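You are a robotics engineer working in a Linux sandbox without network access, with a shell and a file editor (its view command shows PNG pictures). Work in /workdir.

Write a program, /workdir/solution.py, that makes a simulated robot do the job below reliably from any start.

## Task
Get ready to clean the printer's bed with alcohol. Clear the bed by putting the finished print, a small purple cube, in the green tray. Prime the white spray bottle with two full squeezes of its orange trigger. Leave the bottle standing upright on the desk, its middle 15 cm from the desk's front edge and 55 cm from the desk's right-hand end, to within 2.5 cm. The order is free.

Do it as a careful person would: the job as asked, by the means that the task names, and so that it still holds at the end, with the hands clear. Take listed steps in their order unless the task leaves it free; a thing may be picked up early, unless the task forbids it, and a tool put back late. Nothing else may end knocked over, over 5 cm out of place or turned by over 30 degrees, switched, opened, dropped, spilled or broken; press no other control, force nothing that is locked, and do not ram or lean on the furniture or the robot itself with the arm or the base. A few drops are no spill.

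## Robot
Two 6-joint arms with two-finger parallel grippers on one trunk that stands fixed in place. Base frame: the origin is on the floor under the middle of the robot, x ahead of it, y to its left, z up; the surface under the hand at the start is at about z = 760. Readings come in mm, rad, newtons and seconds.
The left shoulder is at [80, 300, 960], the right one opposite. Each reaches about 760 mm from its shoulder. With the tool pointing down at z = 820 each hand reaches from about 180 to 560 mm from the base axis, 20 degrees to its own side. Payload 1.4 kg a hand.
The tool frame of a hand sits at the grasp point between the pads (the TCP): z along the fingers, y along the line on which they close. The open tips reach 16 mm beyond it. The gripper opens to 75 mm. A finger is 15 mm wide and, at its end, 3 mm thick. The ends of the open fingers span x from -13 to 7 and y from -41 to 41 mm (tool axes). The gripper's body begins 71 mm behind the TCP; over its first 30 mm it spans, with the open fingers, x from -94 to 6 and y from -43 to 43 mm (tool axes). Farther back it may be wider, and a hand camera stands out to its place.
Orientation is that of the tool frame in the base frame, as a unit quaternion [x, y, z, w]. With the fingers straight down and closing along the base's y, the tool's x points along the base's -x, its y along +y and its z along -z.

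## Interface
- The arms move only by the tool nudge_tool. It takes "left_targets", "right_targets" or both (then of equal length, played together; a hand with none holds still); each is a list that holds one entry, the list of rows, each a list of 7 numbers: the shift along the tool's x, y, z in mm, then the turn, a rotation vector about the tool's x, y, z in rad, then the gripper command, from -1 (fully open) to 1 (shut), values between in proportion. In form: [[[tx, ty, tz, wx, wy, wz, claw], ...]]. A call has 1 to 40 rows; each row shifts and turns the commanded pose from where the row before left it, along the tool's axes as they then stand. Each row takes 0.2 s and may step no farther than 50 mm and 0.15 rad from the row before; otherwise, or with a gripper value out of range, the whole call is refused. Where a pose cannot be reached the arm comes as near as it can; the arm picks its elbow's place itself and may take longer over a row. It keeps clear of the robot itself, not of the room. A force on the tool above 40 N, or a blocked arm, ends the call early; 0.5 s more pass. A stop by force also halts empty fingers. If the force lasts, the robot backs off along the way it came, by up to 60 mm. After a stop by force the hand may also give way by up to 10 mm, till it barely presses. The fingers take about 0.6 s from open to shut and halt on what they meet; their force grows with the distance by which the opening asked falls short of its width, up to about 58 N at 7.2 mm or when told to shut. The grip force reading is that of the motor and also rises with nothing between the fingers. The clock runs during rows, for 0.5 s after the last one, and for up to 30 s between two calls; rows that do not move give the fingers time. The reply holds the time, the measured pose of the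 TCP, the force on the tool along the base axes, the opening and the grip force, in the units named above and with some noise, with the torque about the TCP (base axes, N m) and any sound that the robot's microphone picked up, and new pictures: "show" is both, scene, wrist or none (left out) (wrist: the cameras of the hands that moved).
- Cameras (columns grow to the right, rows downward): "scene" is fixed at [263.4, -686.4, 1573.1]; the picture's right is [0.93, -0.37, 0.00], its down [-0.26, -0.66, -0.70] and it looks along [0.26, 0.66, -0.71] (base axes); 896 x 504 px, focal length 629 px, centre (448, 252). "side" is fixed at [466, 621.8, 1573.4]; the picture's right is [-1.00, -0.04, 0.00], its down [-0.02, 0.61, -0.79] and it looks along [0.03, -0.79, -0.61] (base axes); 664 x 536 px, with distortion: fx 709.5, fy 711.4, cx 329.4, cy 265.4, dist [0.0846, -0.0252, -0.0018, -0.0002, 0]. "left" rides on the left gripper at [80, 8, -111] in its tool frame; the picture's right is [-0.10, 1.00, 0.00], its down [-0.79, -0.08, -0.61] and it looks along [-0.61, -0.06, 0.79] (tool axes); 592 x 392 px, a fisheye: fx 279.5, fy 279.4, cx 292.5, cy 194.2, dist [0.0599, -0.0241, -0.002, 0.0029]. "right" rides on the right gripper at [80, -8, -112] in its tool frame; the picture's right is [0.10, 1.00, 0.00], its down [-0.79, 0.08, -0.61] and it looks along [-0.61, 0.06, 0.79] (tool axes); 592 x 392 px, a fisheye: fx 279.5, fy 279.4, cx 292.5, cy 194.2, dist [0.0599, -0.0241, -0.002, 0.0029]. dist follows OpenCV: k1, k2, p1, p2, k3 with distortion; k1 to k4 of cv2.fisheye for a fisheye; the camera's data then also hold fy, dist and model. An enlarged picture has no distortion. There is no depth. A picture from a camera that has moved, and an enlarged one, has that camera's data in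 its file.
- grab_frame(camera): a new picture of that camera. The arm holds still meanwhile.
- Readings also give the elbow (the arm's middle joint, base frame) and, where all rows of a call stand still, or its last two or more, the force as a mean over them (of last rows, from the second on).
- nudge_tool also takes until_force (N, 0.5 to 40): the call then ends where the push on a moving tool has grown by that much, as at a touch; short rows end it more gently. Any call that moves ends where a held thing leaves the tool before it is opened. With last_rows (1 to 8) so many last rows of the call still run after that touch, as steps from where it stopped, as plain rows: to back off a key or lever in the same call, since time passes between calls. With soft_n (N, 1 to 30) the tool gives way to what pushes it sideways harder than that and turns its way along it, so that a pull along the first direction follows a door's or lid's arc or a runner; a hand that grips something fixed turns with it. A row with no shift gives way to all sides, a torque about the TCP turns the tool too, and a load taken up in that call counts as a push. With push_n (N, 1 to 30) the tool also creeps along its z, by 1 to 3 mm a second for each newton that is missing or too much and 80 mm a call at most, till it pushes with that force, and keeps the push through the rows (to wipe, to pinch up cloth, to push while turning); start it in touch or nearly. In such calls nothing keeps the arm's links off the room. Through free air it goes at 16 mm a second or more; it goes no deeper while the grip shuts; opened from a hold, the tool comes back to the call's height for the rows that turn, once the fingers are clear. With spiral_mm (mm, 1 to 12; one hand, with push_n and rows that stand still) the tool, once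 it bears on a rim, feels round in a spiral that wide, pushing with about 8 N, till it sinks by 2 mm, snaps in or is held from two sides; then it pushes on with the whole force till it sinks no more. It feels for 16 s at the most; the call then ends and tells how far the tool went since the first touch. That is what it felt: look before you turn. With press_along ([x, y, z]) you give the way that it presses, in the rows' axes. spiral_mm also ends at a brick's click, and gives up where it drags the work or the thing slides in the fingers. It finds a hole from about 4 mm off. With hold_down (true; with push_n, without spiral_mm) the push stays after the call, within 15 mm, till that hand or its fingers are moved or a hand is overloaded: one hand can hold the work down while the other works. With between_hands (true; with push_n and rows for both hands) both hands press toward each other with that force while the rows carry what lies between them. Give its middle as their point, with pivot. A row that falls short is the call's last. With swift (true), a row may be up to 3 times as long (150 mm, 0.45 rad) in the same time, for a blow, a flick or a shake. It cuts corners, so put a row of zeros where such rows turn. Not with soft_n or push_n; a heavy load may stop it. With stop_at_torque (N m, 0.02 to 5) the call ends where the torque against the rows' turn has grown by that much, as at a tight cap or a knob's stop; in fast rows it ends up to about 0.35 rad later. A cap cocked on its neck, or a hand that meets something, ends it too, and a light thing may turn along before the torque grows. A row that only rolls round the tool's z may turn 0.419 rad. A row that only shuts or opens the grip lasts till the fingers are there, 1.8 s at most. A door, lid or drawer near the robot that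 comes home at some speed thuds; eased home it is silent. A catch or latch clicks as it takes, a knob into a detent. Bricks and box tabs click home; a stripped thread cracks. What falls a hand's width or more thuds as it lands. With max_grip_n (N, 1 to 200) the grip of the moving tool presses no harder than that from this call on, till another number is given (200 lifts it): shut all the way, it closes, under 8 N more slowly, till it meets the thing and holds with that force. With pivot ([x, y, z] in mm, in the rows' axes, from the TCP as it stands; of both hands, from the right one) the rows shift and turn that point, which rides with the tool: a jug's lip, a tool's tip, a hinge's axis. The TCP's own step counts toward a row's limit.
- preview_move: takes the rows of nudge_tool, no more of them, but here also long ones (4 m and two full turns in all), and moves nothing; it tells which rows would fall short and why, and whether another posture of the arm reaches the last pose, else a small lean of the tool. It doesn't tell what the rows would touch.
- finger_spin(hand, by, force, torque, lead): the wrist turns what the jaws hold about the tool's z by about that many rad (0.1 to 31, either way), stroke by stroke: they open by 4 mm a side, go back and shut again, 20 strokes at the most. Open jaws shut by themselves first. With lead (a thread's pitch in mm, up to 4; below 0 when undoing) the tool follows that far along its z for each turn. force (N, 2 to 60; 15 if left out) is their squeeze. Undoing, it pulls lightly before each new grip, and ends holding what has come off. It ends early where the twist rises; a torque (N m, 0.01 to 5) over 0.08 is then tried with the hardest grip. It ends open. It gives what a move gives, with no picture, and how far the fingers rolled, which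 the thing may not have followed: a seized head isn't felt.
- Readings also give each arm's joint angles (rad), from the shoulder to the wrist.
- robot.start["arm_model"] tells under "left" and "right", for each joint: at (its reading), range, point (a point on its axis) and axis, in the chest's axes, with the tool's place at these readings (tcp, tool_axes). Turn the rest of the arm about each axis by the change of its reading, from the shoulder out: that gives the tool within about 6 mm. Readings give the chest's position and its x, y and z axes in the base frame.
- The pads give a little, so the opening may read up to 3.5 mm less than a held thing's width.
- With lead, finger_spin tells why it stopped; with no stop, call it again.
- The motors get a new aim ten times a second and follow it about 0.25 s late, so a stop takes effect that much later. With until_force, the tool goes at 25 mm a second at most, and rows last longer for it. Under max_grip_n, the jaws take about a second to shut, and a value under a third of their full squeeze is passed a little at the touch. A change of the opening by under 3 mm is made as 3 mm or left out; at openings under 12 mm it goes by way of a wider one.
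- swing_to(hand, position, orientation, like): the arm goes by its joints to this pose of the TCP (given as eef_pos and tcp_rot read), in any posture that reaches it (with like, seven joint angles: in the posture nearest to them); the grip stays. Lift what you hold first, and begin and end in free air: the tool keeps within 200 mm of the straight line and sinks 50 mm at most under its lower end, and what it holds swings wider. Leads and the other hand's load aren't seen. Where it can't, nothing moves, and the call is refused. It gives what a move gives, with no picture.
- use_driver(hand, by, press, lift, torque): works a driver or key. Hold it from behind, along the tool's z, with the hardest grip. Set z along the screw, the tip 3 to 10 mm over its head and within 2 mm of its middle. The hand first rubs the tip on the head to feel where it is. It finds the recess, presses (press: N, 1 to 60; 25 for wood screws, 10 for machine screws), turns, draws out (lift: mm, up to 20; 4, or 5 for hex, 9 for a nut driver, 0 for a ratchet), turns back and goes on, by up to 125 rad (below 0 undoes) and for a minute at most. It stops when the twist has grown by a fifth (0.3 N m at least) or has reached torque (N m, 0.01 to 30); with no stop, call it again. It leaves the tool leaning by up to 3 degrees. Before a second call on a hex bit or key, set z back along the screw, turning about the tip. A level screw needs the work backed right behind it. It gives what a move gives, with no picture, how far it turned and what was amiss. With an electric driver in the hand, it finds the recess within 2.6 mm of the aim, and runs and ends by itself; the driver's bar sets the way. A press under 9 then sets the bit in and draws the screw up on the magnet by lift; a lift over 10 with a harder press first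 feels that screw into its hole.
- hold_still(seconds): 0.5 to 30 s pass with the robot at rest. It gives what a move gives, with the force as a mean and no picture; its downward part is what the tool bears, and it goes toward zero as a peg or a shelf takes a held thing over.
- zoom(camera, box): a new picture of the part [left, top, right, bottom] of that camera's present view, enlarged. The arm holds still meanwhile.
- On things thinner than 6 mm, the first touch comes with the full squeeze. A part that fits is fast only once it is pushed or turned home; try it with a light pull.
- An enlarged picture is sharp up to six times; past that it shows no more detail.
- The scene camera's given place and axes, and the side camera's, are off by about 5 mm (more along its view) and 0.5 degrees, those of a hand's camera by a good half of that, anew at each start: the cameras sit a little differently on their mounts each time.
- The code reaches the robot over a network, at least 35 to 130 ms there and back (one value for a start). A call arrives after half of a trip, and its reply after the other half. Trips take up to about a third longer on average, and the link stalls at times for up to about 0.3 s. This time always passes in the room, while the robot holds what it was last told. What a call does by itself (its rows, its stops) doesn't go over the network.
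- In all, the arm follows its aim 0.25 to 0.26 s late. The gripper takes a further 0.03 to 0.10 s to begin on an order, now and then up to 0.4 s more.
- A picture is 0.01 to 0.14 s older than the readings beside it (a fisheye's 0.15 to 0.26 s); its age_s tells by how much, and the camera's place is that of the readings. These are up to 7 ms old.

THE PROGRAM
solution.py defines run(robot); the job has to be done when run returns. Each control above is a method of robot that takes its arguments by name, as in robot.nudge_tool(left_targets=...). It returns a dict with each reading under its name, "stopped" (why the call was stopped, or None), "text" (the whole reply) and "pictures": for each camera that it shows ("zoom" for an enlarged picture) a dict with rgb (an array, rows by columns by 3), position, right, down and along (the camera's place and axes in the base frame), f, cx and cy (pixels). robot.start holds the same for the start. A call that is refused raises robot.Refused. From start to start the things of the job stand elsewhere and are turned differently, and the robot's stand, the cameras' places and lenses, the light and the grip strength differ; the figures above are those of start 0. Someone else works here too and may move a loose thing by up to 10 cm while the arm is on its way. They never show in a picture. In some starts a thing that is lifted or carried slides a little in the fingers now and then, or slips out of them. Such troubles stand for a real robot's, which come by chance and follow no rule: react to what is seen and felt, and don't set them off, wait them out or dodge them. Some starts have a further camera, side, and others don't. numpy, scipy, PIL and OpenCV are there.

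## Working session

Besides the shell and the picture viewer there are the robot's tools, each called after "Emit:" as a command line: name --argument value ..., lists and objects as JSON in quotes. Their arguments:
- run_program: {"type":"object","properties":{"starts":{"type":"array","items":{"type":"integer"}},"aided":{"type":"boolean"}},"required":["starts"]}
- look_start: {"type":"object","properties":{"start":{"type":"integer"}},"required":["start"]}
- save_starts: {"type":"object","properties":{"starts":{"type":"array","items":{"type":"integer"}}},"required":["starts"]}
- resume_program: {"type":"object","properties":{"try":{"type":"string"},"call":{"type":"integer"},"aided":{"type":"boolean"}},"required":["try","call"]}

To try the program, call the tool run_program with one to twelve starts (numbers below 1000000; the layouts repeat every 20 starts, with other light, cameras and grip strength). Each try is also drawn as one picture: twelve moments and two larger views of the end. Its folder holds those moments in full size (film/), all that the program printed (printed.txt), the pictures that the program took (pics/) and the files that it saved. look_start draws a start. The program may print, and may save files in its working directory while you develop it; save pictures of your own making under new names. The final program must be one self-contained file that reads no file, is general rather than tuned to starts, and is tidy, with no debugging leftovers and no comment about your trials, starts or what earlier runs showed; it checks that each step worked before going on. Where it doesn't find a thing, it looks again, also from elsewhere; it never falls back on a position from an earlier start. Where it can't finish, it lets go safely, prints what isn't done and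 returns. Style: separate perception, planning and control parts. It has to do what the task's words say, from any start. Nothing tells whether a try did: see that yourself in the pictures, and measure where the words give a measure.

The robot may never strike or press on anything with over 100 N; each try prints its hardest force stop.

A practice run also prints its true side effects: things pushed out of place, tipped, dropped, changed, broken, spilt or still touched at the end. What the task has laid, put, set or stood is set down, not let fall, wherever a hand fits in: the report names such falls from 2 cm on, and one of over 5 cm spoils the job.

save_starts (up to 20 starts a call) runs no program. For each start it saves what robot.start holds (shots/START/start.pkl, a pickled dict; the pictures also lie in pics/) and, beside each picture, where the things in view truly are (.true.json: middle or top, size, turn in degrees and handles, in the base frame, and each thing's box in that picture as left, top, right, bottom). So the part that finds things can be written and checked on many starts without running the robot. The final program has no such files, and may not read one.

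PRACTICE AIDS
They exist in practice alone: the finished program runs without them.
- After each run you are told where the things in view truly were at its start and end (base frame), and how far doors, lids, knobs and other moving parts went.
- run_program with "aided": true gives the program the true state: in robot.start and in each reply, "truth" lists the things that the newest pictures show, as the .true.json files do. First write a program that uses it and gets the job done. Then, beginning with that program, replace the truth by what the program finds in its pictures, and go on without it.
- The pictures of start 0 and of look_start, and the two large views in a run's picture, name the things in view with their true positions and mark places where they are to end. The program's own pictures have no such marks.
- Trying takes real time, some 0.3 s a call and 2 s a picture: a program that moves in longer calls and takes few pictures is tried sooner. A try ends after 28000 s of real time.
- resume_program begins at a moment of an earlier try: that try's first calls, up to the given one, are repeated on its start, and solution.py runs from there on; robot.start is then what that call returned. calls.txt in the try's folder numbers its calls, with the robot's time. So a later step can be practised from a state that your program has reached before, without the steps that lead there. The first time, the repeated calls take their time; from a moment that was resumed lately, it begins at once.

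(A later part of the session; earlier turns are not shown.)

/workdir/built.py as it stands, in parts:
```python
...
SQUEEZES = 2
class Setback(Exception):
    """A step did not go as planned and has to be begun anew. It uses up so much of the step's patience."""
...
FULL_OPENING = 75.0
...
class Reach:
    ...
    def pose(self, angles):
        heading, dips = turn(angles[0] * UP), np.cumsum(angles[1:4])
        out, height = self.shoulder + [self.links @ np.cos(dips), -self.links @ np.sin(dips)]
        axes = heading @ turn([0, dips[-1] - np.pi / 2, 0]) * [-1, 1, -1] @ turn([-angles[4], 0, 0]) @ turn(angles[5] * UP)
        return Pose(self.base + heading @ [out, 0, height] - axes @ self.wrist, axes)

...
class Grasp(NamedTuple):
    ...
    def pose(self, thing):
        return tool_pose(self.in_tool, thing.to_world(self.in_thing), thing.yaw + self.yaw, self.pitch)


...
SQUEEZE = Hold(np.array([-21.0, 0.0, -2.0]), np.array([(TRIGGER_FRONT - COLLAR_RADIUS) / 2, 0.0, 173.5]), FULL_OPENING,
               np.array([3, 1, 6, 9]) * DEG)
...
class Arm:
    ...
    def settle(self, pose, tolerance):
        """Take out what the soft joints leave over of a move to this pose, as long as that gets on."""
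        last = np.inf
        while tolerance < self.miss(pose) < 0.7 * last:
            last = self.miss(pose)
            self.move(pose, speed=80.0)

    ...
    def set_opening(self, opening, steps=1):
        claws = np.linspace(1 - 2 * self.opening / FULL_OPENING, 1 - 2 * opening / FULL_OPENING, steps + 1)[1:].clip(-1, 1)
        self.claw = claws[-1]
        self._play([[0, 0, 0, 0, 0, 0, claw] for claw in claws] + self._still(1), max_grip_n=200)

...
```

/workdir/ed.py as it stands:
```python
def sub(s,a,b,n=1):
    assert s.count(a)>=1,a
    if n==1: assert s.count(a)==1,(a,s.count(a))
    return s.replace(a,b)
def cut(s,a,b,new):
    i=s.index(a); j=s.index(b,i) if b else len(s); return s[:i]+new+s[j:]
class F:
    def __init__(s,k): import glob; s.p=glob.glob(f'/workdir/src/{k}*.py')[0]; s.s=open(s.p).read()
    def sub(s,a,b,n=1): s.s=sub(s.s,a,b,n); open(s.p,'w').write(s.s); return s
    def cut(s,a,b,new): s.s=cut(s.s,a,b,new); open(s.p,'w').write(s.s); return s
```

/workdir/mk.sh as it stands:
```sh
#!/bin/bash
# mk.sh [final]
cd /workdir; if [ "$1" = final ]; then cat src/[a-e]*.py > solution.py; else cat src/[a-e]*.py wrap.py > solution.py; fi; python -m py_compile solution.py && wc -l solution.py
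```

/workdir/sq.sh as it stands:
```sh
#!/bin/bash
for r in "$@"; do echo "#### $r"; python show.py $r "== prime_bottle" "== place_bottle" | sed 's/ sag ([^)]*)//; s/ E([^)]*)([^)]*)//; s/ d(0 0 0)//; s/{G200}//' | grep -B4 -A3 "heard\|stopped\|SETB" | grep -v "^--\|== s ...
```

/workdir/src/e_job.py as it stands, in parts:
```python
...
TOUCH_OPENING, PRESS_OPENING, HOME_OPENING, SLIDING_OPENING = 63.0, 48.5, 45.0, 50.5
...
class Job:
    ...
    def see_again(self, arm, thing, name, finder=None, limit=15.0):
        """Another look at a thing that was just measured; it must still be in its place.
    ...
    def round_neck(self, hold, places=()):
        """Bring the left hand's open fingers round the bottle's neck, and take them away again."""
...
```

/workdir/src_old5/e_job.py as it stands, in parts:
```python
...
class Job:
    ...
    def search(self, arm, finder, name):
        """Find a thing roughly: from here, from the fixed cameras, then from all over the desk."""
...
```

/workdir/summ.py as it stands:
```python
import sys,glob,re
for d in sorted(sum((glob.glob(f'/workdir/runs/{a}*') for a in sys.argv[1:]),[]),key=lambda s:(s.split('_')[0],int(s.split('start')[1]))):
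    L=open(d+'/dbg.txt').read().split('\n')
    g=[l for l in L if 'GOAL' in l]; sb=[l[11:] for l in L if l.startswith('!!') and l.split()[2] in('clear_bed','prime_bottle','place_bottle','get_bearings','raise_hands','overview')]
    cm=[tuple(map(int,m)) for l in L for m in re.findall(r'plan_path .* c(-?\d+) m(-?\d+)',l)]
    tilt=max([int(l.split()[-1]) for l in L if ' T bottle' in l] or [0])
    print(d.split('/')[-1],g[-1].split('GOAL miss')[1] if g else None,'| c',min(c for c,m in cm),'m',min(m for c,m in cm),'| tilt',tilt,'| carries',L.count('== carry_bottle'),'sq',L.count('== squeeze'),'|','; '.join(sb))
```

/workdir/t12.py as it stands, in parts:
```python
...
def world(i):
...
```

```bash
cd /workdir && python summ.py 026; grep -h "plan_cube_grasp\|zoom cube" runs/026_start{54,58,74,75}/dbg.txt | sed 's/ E([^)]*)([^)]*)//'; echo; sed -n '/== prime_bottle/,$p' runs/026_start75/dbg.txt | grep -v "miss (\| r n[12] " | sed 's/ E([^)]*)([^)]*)//' | cut -c1-170
```

```text
026_start34  seen (-2.1 1.0) true (-5.9 -2.5) | c 9 m 19 | tilt 2 | carries 1 sq 2 | 
026_start54  seen (2.6 -1.9) true (-3.0 -7.5) | c 15 m 23 | tilt 2 | carries 1 sq 2 | 
026_start58  seen (-0.3 2.0) true (-5.0 -1.5) | c 16 m 17 | tilt 2 | carries 1 sq 2 | 
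026_start74  seen (-0.0 3.2) true (-4.9 -2.5) | c 11 m 22 | tilt 2 | carries 1 sq 2 | 
026_start75  seen (0.7 2.0) true (0.8 0.4) | c 13 m 24 | tilt 3 | carries 1 sq 2 | 
026_start78  seen (0.4 -0.4) true (-5.9 -4.5) | c 17 m 14 | tilt 2 | carries 1 sq 2 | 
    [12] zoom cube(723 -99 908) y61 m1.00 err(10 8 -0) y-0
    [12] plan_cube_grasp (0 0 10) y-80 p18 0.3s
    [15] zoom cube(721 -103 908) y61 m0.98 err(8 4 -0) y-0
    [18] zoom cube(721 -105 908) y61 m0.95 err(8 2 0) y0
    [13] zoom cube(742 -141 908) y36 m1.00 err(7 -1 -0) y-0
    [13] plan_cube_grasp (0 0 10) y-10 p28 0.3s
    [16] zoom cube(740 -144 908) y36 m0.93 err(5 -4 0) y-0
    [19] zoom cube(742 -143 908) y33 m0.97 err(7 -3 0) y-3
    [12] zoom cube(723 -100 908) y61 m1.00 err(10 7 -0) y0
    [12] plan_cube_grasp (0 0 10) y-80 p18 0.3s
    [15] zoom cube(722 -103 908) y61 m0.95 err(9 4 -0) y0
    [18] zoom cube(723 -107 908) y65 m1.00 err(10 0 0) y4
    [13] zoom cube(756 -153 908) y15 m1.00 err(18 8 -0) y-1
    [13] plan_cube_grasp (0 0 10) y-3 p22 0.3s
    [16] zoom cube(757 -159 908) y17 m1.00 err(19 2 -0) y1
    [19] zoom cube(757 -159 908) y17 m1.00 err(19 2 0) y1

== prime_bottle
  37 68.1 l n2 d(0 0 0) -> (327.9 269.7 1060.4) y-0 p50 F(0 -0 1) w75.0 g0.0 {'max_grip_n': 200} 
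== sightings
    [37] plan_path (426 226 1006) c126 m91 0.0s
  38 70.4 l n8 d(98 -56 -54) -> (425.5 225.7 999.7) y-11 p47 F(-4 1 -2) w75.0 g0.1  
  39 71.2 l n1 d(0 0 0) -> (425.5 225.7 999.7) y-11 p47 F(-3 1 -1) w75.0 g0.0  
    [40] find_bottle bottle(591 204 760) y270 m0.85 err(7 -2 0) y-0 1.4s
    [40] plan_neck_grasp (15 0 174) y93 p4 0.0s
    [40] plan_path (501 184 912) c49 m36 0.0s
  41 75.9 l n9 d(114 -34 -52) -> (508.4 183.2 909.8) y2 p4 F(-4 3 4) w75.0 g0.1  
    [42] again bottle(586 204 760) y269 m0.91 err(2 -2 0) y-1 axis(-28.1 16.9 74.9)
  43 78.2 l n3 d(24 2 0) -> (533.5 184.3 914.3) y3 p4 F(-4 2 1) w75.0 g0.1  
    [44] again bottle(586 206 760) y269 m0.87 err(2 0 0) y-1 axis(-21.9 16.7 50.7)
  45 80.3 l n3 d(27 2 -2) -> (559.4 186.1 912.0) y3 p5 F(-6 1 2) w75.0 g0.0  
    [46] again bottle(584 207 760) y269 m0.85 err(0 1 0) y-1 axis(-22.3 16.0 23.6)
  47 83.0 l n4 d(25 2 0) -> (583.8 188.2 911.4) y3 p5 F(-2 0 -1) w75.0 g0.1  
    [48] again bottle(585 206 760) y269 m0.77 err(1 1 -0) y-0 axis(-21.8 14.4 -0.9)
== squeeze
  49 85.3 l n2 d(0 0 0) -> (583.9 187.8 911.0) y3 p5 F(-4 1 2) w63.0 g0.4 {'max_grip_n': 200} 
  50 87.5 l n4 d(0 0 0) -> (583.9 189.8 910.1) y3 p5 F(-3 2 2) w52.0 g25.1 {'max_grip_n': 200}  heard: click
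      T trig 20.0
      T bottle [584.0, 193.0, 873.0] 89.0 tilt 1
  51 88.7 l n2 d(0 0 0) -> (583.9 189.8 910.2) y3 p5 F(-3 1 2) w51.6 g48.4 {'max_grip_n': 200} 
  52 90.4 l n4 d(0 0 0) -> (585.1 187.0 909.9) y2 p5 F(-2 -0 2) w63.2 g0.7 {'max_grip_n': 200} 
      T trig -0.0
      T bottle [584.0, 194.0, 873.0] 89.0 tilt 0
  53 91.6 l n2 d(0 0 0) -> (585.1 187.0 909.9) y2 p5 F(-3 -0 1) w75.0 g0.1 {'max_grip_n': 200} 
      T bottle [584.0, 194.0, 872.0] 88.0 tilt 0
    [54] again bottle(585 205 760) y268 m0.72 err(0 1 0) y0 axis(-23.3 14.2 -2.4)
== squeeze
  55 93.6 l n2 d(0 0 0) -> (585.2 186.8 910.1) y2 p5 F(-1 1 1) w63.2 g0.3 {'max_grip_n': 200} 
  56 95.4 l n4 d(0 0 0) -> (585.1 189.4 909.7) y3 p5 F(-1 0 2) w51.6 g29.7 {'max_grip_n': 200}  heard: click
      T trig 20.0
      T bottle [584.0, 191.0, 873.0] 89.0 tilt 2
  57 96.7 l n2 d(0 0 0) -> (585.0 189.3 909.8) y3 p5 F(-1 1 2) w51.4 g48.7 {'max_grip_n': 200} 
  58 99.0 l n4 d(0 0 0) -> (585.2 188.3 910.2) y3 p5 F(-1 0 0) w63.6 g0.6 {'max_grip_n': 200} 
      T trig -0.0
      T bottle [584.0, 192.0, 874.0] 89.0 tilt 3
  59 100.2 l n2 d(0 0 0) -> (585.4 186.7 910.2) y2 p5 F(-1 1 1) w74.8 g0.3 {'max_grip_n': 200} 
      T bottle [584.0, 187.0, 873.0] 88.0 tilt 1
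  60 101.7 l n4 d(0 0 0) -> (585.4 186.6 910.2) y2 p5 F(-1 -0 1) w74.8 g0.0 {'max_grip_n': 200} 
  61 103.7 l n7 d(-63 -2 7) -> (523.8 186.2 909.0) y2 p5 F(4 -1 -3) w74.8 g0.0  
      T bottle [573.0, 184.0, 872.0] 72.0 tilt 0
== place_bottle
== overview
    [61] plan_path (427 230 985) (330 270 1060) c20 m43 0.6s
  62 108.2 l n16 d(-112 85 212) -> (324.4 270.0 1059.6) y4 p51 F(-2 -1 -4) w74.8 g0.0  
    [64] find_tray tray(663 -202 760) y72 m1.00 err(17 0 -0) y2 0.5s
    [64] find_desk desk(453 -512 760) y1 m0.00 err(23 -2 0) y1 1.6s
    [64] fit tray(663 -206 760) y71 m0.99 err(17 -4 -0) y1 | desk(447 -515 760) y0 m0.89 err(17 -5 -0) y0
    [64] find_desk desk(446 -514 760) y-0 m0.00 err(16 -4 0) y0 1.5s
    [64] fit tray(662 -207 760) y71 m0.98 err(16 -5 -0) y1 | desk(446 -517 760) y0 m0.89 err(16 -7 0) y0
    [64] survey bottle(590 186 760) y251 m0.93 err(14 -7 0) y-1 GOAL miss seen (-7.8 145.9) true (-6.2 146.4)
== carry_bottle
  65 115.8 l n2 d(0 0 0) -> (324.6 270.2 1060.1) y4 p51 F(-0 0 -1) w48.8 g0.1 {'max_grip_n': 200} 
== sightings
    [65] plan_path (430 220 1006) c128 m87 0.0s
  66 118.0 l n8 d(98 -65 -46) -> (423.1 220.1 1007.8) y-9 p47 F(-3 2 -2) w48.8 g0.1  
    [67] find_bottle bottle(589 186 760) y248 m0.86 err(13 -7 -0) y-4 1.4s
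    [67] plan_neck_grasp (0 0 160) y90 p4 0.0s
    [67] plan_path (501 220 905) c52 m24 0.0s
  68 122.8 l n9 d(109 -19 -75) -> (502.2 215.5 901.6) y-20 p5 F(2 -2 -1) w48.8 g0.1  
    [69] find_bottle bottle(580 192 760) y251 m0.74 err(4 -1 0) y-1 1.0s
    [69] again bottle(580 192 760) y251 m0.75 err(4 -1 0) y-1 axis(-38.1 3.4 76.4)
  70 125.9 l n3 d(26 -7 6) -> (525.6 208.5 905.6) y-18 p5 F(-3 1 2) w48.8 g0.0  
    [71] again bottle(579 190 760) y250 m0.72 err(3 -3 -0) y-2 axis(-30.2 -2.1 52.8)
  72 128.3 l n3 d(23 -10 -1) -> (548.4 198.6 905.7) y-18 p4 F(-3 1 2) w48.8 g0.0  
    [73] again bottle(578 190 760) y250 m0.72 err(2 -3 -0) y-2 axis(-28.1 -0.3 27.7)
  74 130.7 l n4 d(24 -9 -1) -> (572.4 188.5 904.8) y-19 p5 F(-4 1 2) w48.8 g0.0  
  75 132.5 l n3 d(0 0 0) -> (572.8 190.3 902.7) y-18 p5 F(-3 0 1) w30.0 g38.7 {'max_grip_n': 40.0} 
      T bottle [574.0, 184.0, 873.0] 72.0 tilt 1
  76 133.4 swing (582 189 947) -> (571.9 191.8 904.9) F(1 -0 -8) w30.0 g38.1  
      T bottle [572.0, 184.0, 873.0] 72.0 tilt 2
  77 134.4 swing (584 188 958) -> (571.6 190.8 905.7) F(-2 1 -8) w30.0 g38.7  
      T bottle [571.0, 184.0, 873.0] 72.0 tilt 2
  78 135.2 swing (586 188 965) -> (571.5 191.0 906.1) F(1 -0 -9) w30.0 g38.6  
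      T bottle [571.0, 185.0, 873.0] 72.0 tilt 2
  79 136.1 swing (583 188 966) -> (571.4 191.2 906.1) F(0 0 -6) w30.0 g38.6  
      T bottle [570.0, 184.0, 873.0] 72.0 tilt 2
  80 136.9 swing (584 188 974) -> (572.3 191.3 911.0) F(0 -0 -7) w30.0 g38.6  
      T bottle [572.0, 184.0, 878.0] 72.0 tilt 2
  81 137.8 swing (584 187 980) -> (572.2 190.5 917.4) F(3 0 -9) w30.0 g38.2  
      T bottle [572.0, 184.0, 885.0] 72.0 tilt 1
  82 138.6 swing (588 172 977) -> (574.6 174.5 924.0) F(-4 1 -3) w30.0 g38.5  
      T bottle [575.0, 167.0, 892.0] 72.0 tilt 1
  83 139.5 swing (587 158 973) -> (573.8 161.6 919.9) F(-4 3 -5) w30.0 g38.2  
      T bottle [574.0, 155.0, 887.0] 73.0 tilt 1
  84 140.3 swing (588 143 974) -> (574.9 147.2 920.9) F(-5 2 -2) w30.0 g38.7  
      T bottle [575.0, 141.0, 888.0] 72.0 tilt 1
  85 141.2 swing (589 127 973) -> (575.3 131.5 919.3) F(-2 1 -5) w30.0 g38.5  
      T bottle [576.0, 125.0, 887.0] 72.0 tilt 1
  86 142.1 swing (590 113 974) -> (575.9 118.1 920.2) F(-5 3 -6) w30.0 g38.4  
      T bottle [576.0, 112.0, 887.0] 72.0 tilt 1
  87 142.9 swing (590 98 975) -> (577.0 102.6 921.0) F(-7 3 -2) w30.0 g38.6  
      T bottle [578.0, 96.0, 888.0] 72.0 tilt 1
  88 143.8 swing (591 83 974) -> (577.4 89.2 919.0) F(-4 2 -4) w30.0 g38.4  
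      T bottle [578.0, 83.0, 886.0] 72.0 tilt 1
  89 144.6 swing (591 68 976) -> (579.2 73.9 921.3) F(-6 4 -3) w30.0 g38.3  
      T bottle [580.0, 68.0, 888.0] 72.0 tilt 1
  90 145.5 swing (591 53 975) -> (578.9 60.3 919.1) F(-3 2 -2) w30.0 g38.2  
      T bottle [580.0, 53.0, 886.0] 72.0 tilt 1
  91 146.3 swing (592 38 977) -> (579.5 44.6 921.6) F(-4 2 -3) w30.0 g38.6  
      T bottle [581.0, 38.0, 888.0] 72.0 tilt 1
  92 147.2 swing (593 37 970) -> (579.6 44.3 908.0) F(-4 2 -3) w30.0 g38.7  
      T bottle [581.0, 39.0, 874.0] 73.0 tilt 1
  93 148.0 swing (588 37 946) -> (579.6 43.4 905.8) F(-2 1 0) w30.0 g38.7  
      T bottle [581.0, 38.0, 873.0] 72.0 tilt 1
  94 148.9 swing (586 38 934) -> (579.9 43.7 905.4) F(0 -0 0) w30.0 g39.3  
      T bottle [582.0, 38.0, 873.0] 72.0 tilt 1
  95 149.7 swing (585 42 921) -> (580.2 44.4 904.7) F(-3 1 2) w30.0 g38.5  
  96 150.6 swing (582 43 909) -> (579.8 43.9 904.7) F(2 0 0) w30.0 g39.4  
  97 151.4 swing (579 44 897) -> (579.7 44.3 904.0) F(-0 -0 2) w30.0 g39.4  
  98 154.1 l n4 d(0 0 0) -> (579.9 44.6 904.4) y-18 p6 F(1 0 -0) w49.2 g0.1 {'max_grip_n': 200} 
      T bottle [580.0, 39.0, 873.0] 72.0 tilt 0
  99 156.1 l n7 d(-57 20 15) -> (522.5 64.6 904.9) y-19 p6 F(3 -1 -2) w49.2 g0.1  
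      T bottle [580.0, 38.0, 872.0] 72.0 tilt 0
== place_bottle
== overview
    [99] plan_path (428 168 983) (330 270 1060) c24 m55 0.6s
  100 161.4 l n20 d(-146 164 234) -> (324.1 271.2 1060.4) y3 p50 F(0 0 -4) w49.2 g0.1  
    [100] plan_path (407 -197 1019) c195 m35 0.0s
    [103] find_tray tray(664 -207 760) y70 m0.97 err(18 -5 0) y0 0.5s
    [103] find_desk desk(447 -513 760) y-0 m0.00 err(17 -3 0) y-0 1.2s
    [103] fit tray(663 -206 760) y71 m0.97 err(17 -4 -0) y1 | desk(447 -515 760) y-0 m0.90 err(17 -5 0) y-0
    [103] find_desk desk(448 -511 760) y-0 m0.00 err(18 -1 0) y0 1.1s
    [103] fit tray(663 -206 760) y71 m0.97 err(17 -4 -0) y1 | desk(447 -514 760) y-0 m0.90 err(17 -4 0) y-0
    [103] survey bottle(600 44 760) y251 m0.79 err(17 -3 0) y-1 GOAL miss seen (0.7 2.0) true (0.8 0.4)
== clear_bed
== inspect_tray
== sightings
    [104] plan_path (520 -228 988) c160 m27 0.0s
  105 171.2 r n7 d(109 -24 -31) -> (501.9 -232.4 982.3) y9 p75 F(-12 -1 -5) w75.0 g0.1  
    [106] find_tray tray(665 -204 760) y71 m0.99 err(19 -2 0) y1 0.4s
    [107] zoom tray(665 -203 760) y71 m0.95 err(19 -1 0) y1
    [107] shows_cube_in True 0.0s
    [107] plan_path (408 -194 1019) c159 m28 0.0s
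  108 175.0 r n8 d(-114 41 40) -> (390.4 -200.2 1016.4) y1 p76 F(6 1 3) w75.0 g0.0  
```

```bash
cd /workdir && cat > t66.py <<'E'
import glob,re,numpy as np
for d in sorted(glob.glob('runs/02[0-6]_*')):
    try: L=open(d+'/dbg.txt').read().split('\n')
    except: continue
    if '== squeeze' not in L: continue
    i=max(k for k,l in enumerate(L) if l=='== squeeze'); j=next((k for k in range(i,len(L)) if L[k]=='== place_bottle'),len(L))
    i0=min(k for k,l in enumerate(L) if l=='== squeeze')
    w=next((k for k in range(i,j) if re.search(r' l n[5-9] d\(',L[k])),None)
    if w is None: continue
    P=lambda l: [float(x) for x in re.findall(r'-?\d+\.?\d*',l)]
    pre=[P(l) for l in L[i0:w] if ' T bottle' in l]; post=[P(l) for l in L[w:j] if ' T bottle' in l]
    if not pre: continue
    s=f"{d[5:]} walk {np.subtract(pre[-1],pre[0])[[0,1,3]]} tilt {pre[-1][4]:.0f} max {max(p[4] for p in pre):.0f}"
    if post:
        e=np.subtract(post[-1],pre[-1])[[0,1,3]]
        if np.abs(e).max()>1.5: print(s,'drag',e)
    elif pre[-1][4]>0: print(s)
print(len(glob.glob('runs/02[0-6]_*')))
E
python t66.py
```

```text
022_start20 walk [-1. -5. -2.] tilt 0 max 2 drag [-5.  0. -8.]
022_start24 walk [ 0. -6. -5.] tilt 1 max 2 drag [-4.  2. -2.]
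022_start25 walk [-1. -1. -1.] tilt 0 max 2 drag [ 0. -1. -2.]
022_start33 walk [-2. -6. -3.] tilt 0 max 2 drag [-1.  0. -2.]
024_start40 walk [-1. -9. -2.] tilt 1 max 3 drag [-4. -2. -8.]
024_start43 walk [ 1. -7. -5.] tilt 1 max 2 drag [-2.  0. -1.]
024_start45 walk [-1. -4. -3.] tilt 1 max 3 drag [-13.  -3. -21.]
025_start50 walk [ 0. -2. -1.] tilt 0 max 1 drag [-3.  0. -4.]
025_start52 walk [-2. -5. -2.] tilt 0 max 2 drag [-1.  0. -3.]
025_start56 walk [-1. -6. -1.] tilt 0 max 2 drag [-2.  0. -4.]
025_start63 walk [ 0. -3. -2.] tilt 0 max 2 drag [-2.  0. -2.]
026_start75 walk [ 0. -6. -1.] tilt 1 max 3 drag [-11.  -3. -16.]
026_start78 walk [ 0. -5. -2.] tilt 0 max 2 drag [-1. -1. -2.]
41
```

```bash
cd /workdir && python - <<'E'
from ed import F
e=F('e')
e.cut('''    def squeeze(self):''','''    def carry_bottle''','''    def centre_on_neck(self, grasp):
        """A squeeze makes the bottle creep toward one finger, which would drag it along on the way out."""
        self.see_again(self.left, self.world.bottle, "bottle")
        self.left.settle(grasp.pose(self.world.bottle), 3.5)

    def squeeze(self):
        """Pull the trigger once and let it spring back. Gives whether it clicked, as at the end of a full stroke."""
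        arm, clicks = self.left, self.left.clicks
        try:
            arm.set_opening(TOUCH_OPENING)
            arm.set_opening(PRESS_OPENING, steps=3)
            if arm.opening > SLIDING_OPENING:
                arm.set_opening(HOME_OPENING)
        finally:
            full = arm.clicks > clicks
            self.squeezes += full
        arm.set_opening(TOUCH_OPENING, steps=3)
        arm.set_opening(FULL_OPENING)
        return full

    def prime_bottle(self):
        if self.squeezes < SQUEEZES:
            with self.round_neck(SQUEEZE) as grasp:
                self.centre_on_neck(grasp)
                while self.squeezes < SQUEEZES:
                    full = self.squeeze()
                    self.centre_on_neck(grasp)
                    if not full:
                        raise Setback("the trigger did not go all the way")
        return True

''')
import glob,re,numpy as np
for d in sorted(glob.glob('runs/02[0-6]_*')):
    L=open(d+'/dbg.txt').read().split('\n')
    P=lambda l: [float(x) for x in re.findall(r'-?\d+\.?\d*',l)]
    for i in [k for k,l in enumerate(L) if l=='== carry_bottle']:
        j=next((k for k in range(i,len(L)) if L[k]=='== place_bottle'),len(L))
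        sw=[k for k in range(i,j) if ' swing ' in L[k]]
        if not sw: continue
        rel=next((k for k in range(sw[-1],j) if ' l n' in L[k]),None)
        if rel is None: continue
        pre=[P(l) for l in L[i:rel] if ' T bottle' in l]; post=[P(l) for l in L[rel:j] if ' T bottle' in l]
        if pre and post:
            e=np.subtract(post[-1],pre[-1])[:4]
            if np.abs(e).max()>2.5 or pre[-1][4]>2: print(d[5:],'tilt before release',pre[-1][4],'z',pre[-1][2],'move',e,'max tilt',max(p[4] for p in post))
E
```

```text
022_start24 tilt before release 1.0 z 873.0 move [ 3.  1. -1.  0.] max tilt 1.0
022_start33 tilt before release 5.0 z 874.0 move [-7.  7. -2.  3.] max tilt 2.0
022_start7 tilt before release 7.0 z 874.0 move [-14.   1.  -2.  -4.] max tilt 0.0
024_start46 tilt before release 2.0 z 873.0 move [-5.  0. -1. -1.] max tilt 0.0
024_start48 tilt before release 3.0 z 873.0 move [-5.  3. -1.  3.] max tilt 0.0
024_start48 tilt before release 3.0 z 873.0 move [-8. -1. -1. -2.] max tilt 0.0
025_start28 tilt before release 5.0 z 874.0 move [-10.   1.  -2.  -5.] max tilt 0.0
025_start52 tilt before release 3.0 z 873.0 move [-6.  1. -1.  0.] max tilt 0.0
025_start54 tilt before release 5.0 z 874.0 move [-4. 10. -2.  0.] max tilt 1.0
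025_start55 tilt before release 5.0 z 874.0 move [-4.  9. -2.  0.] max tilt 1.0
```

```bash
cd /workdir && ./mk.sh && python -c "import solution" ; rm -f dbg.txt
```

```text
1740 solution.py
```

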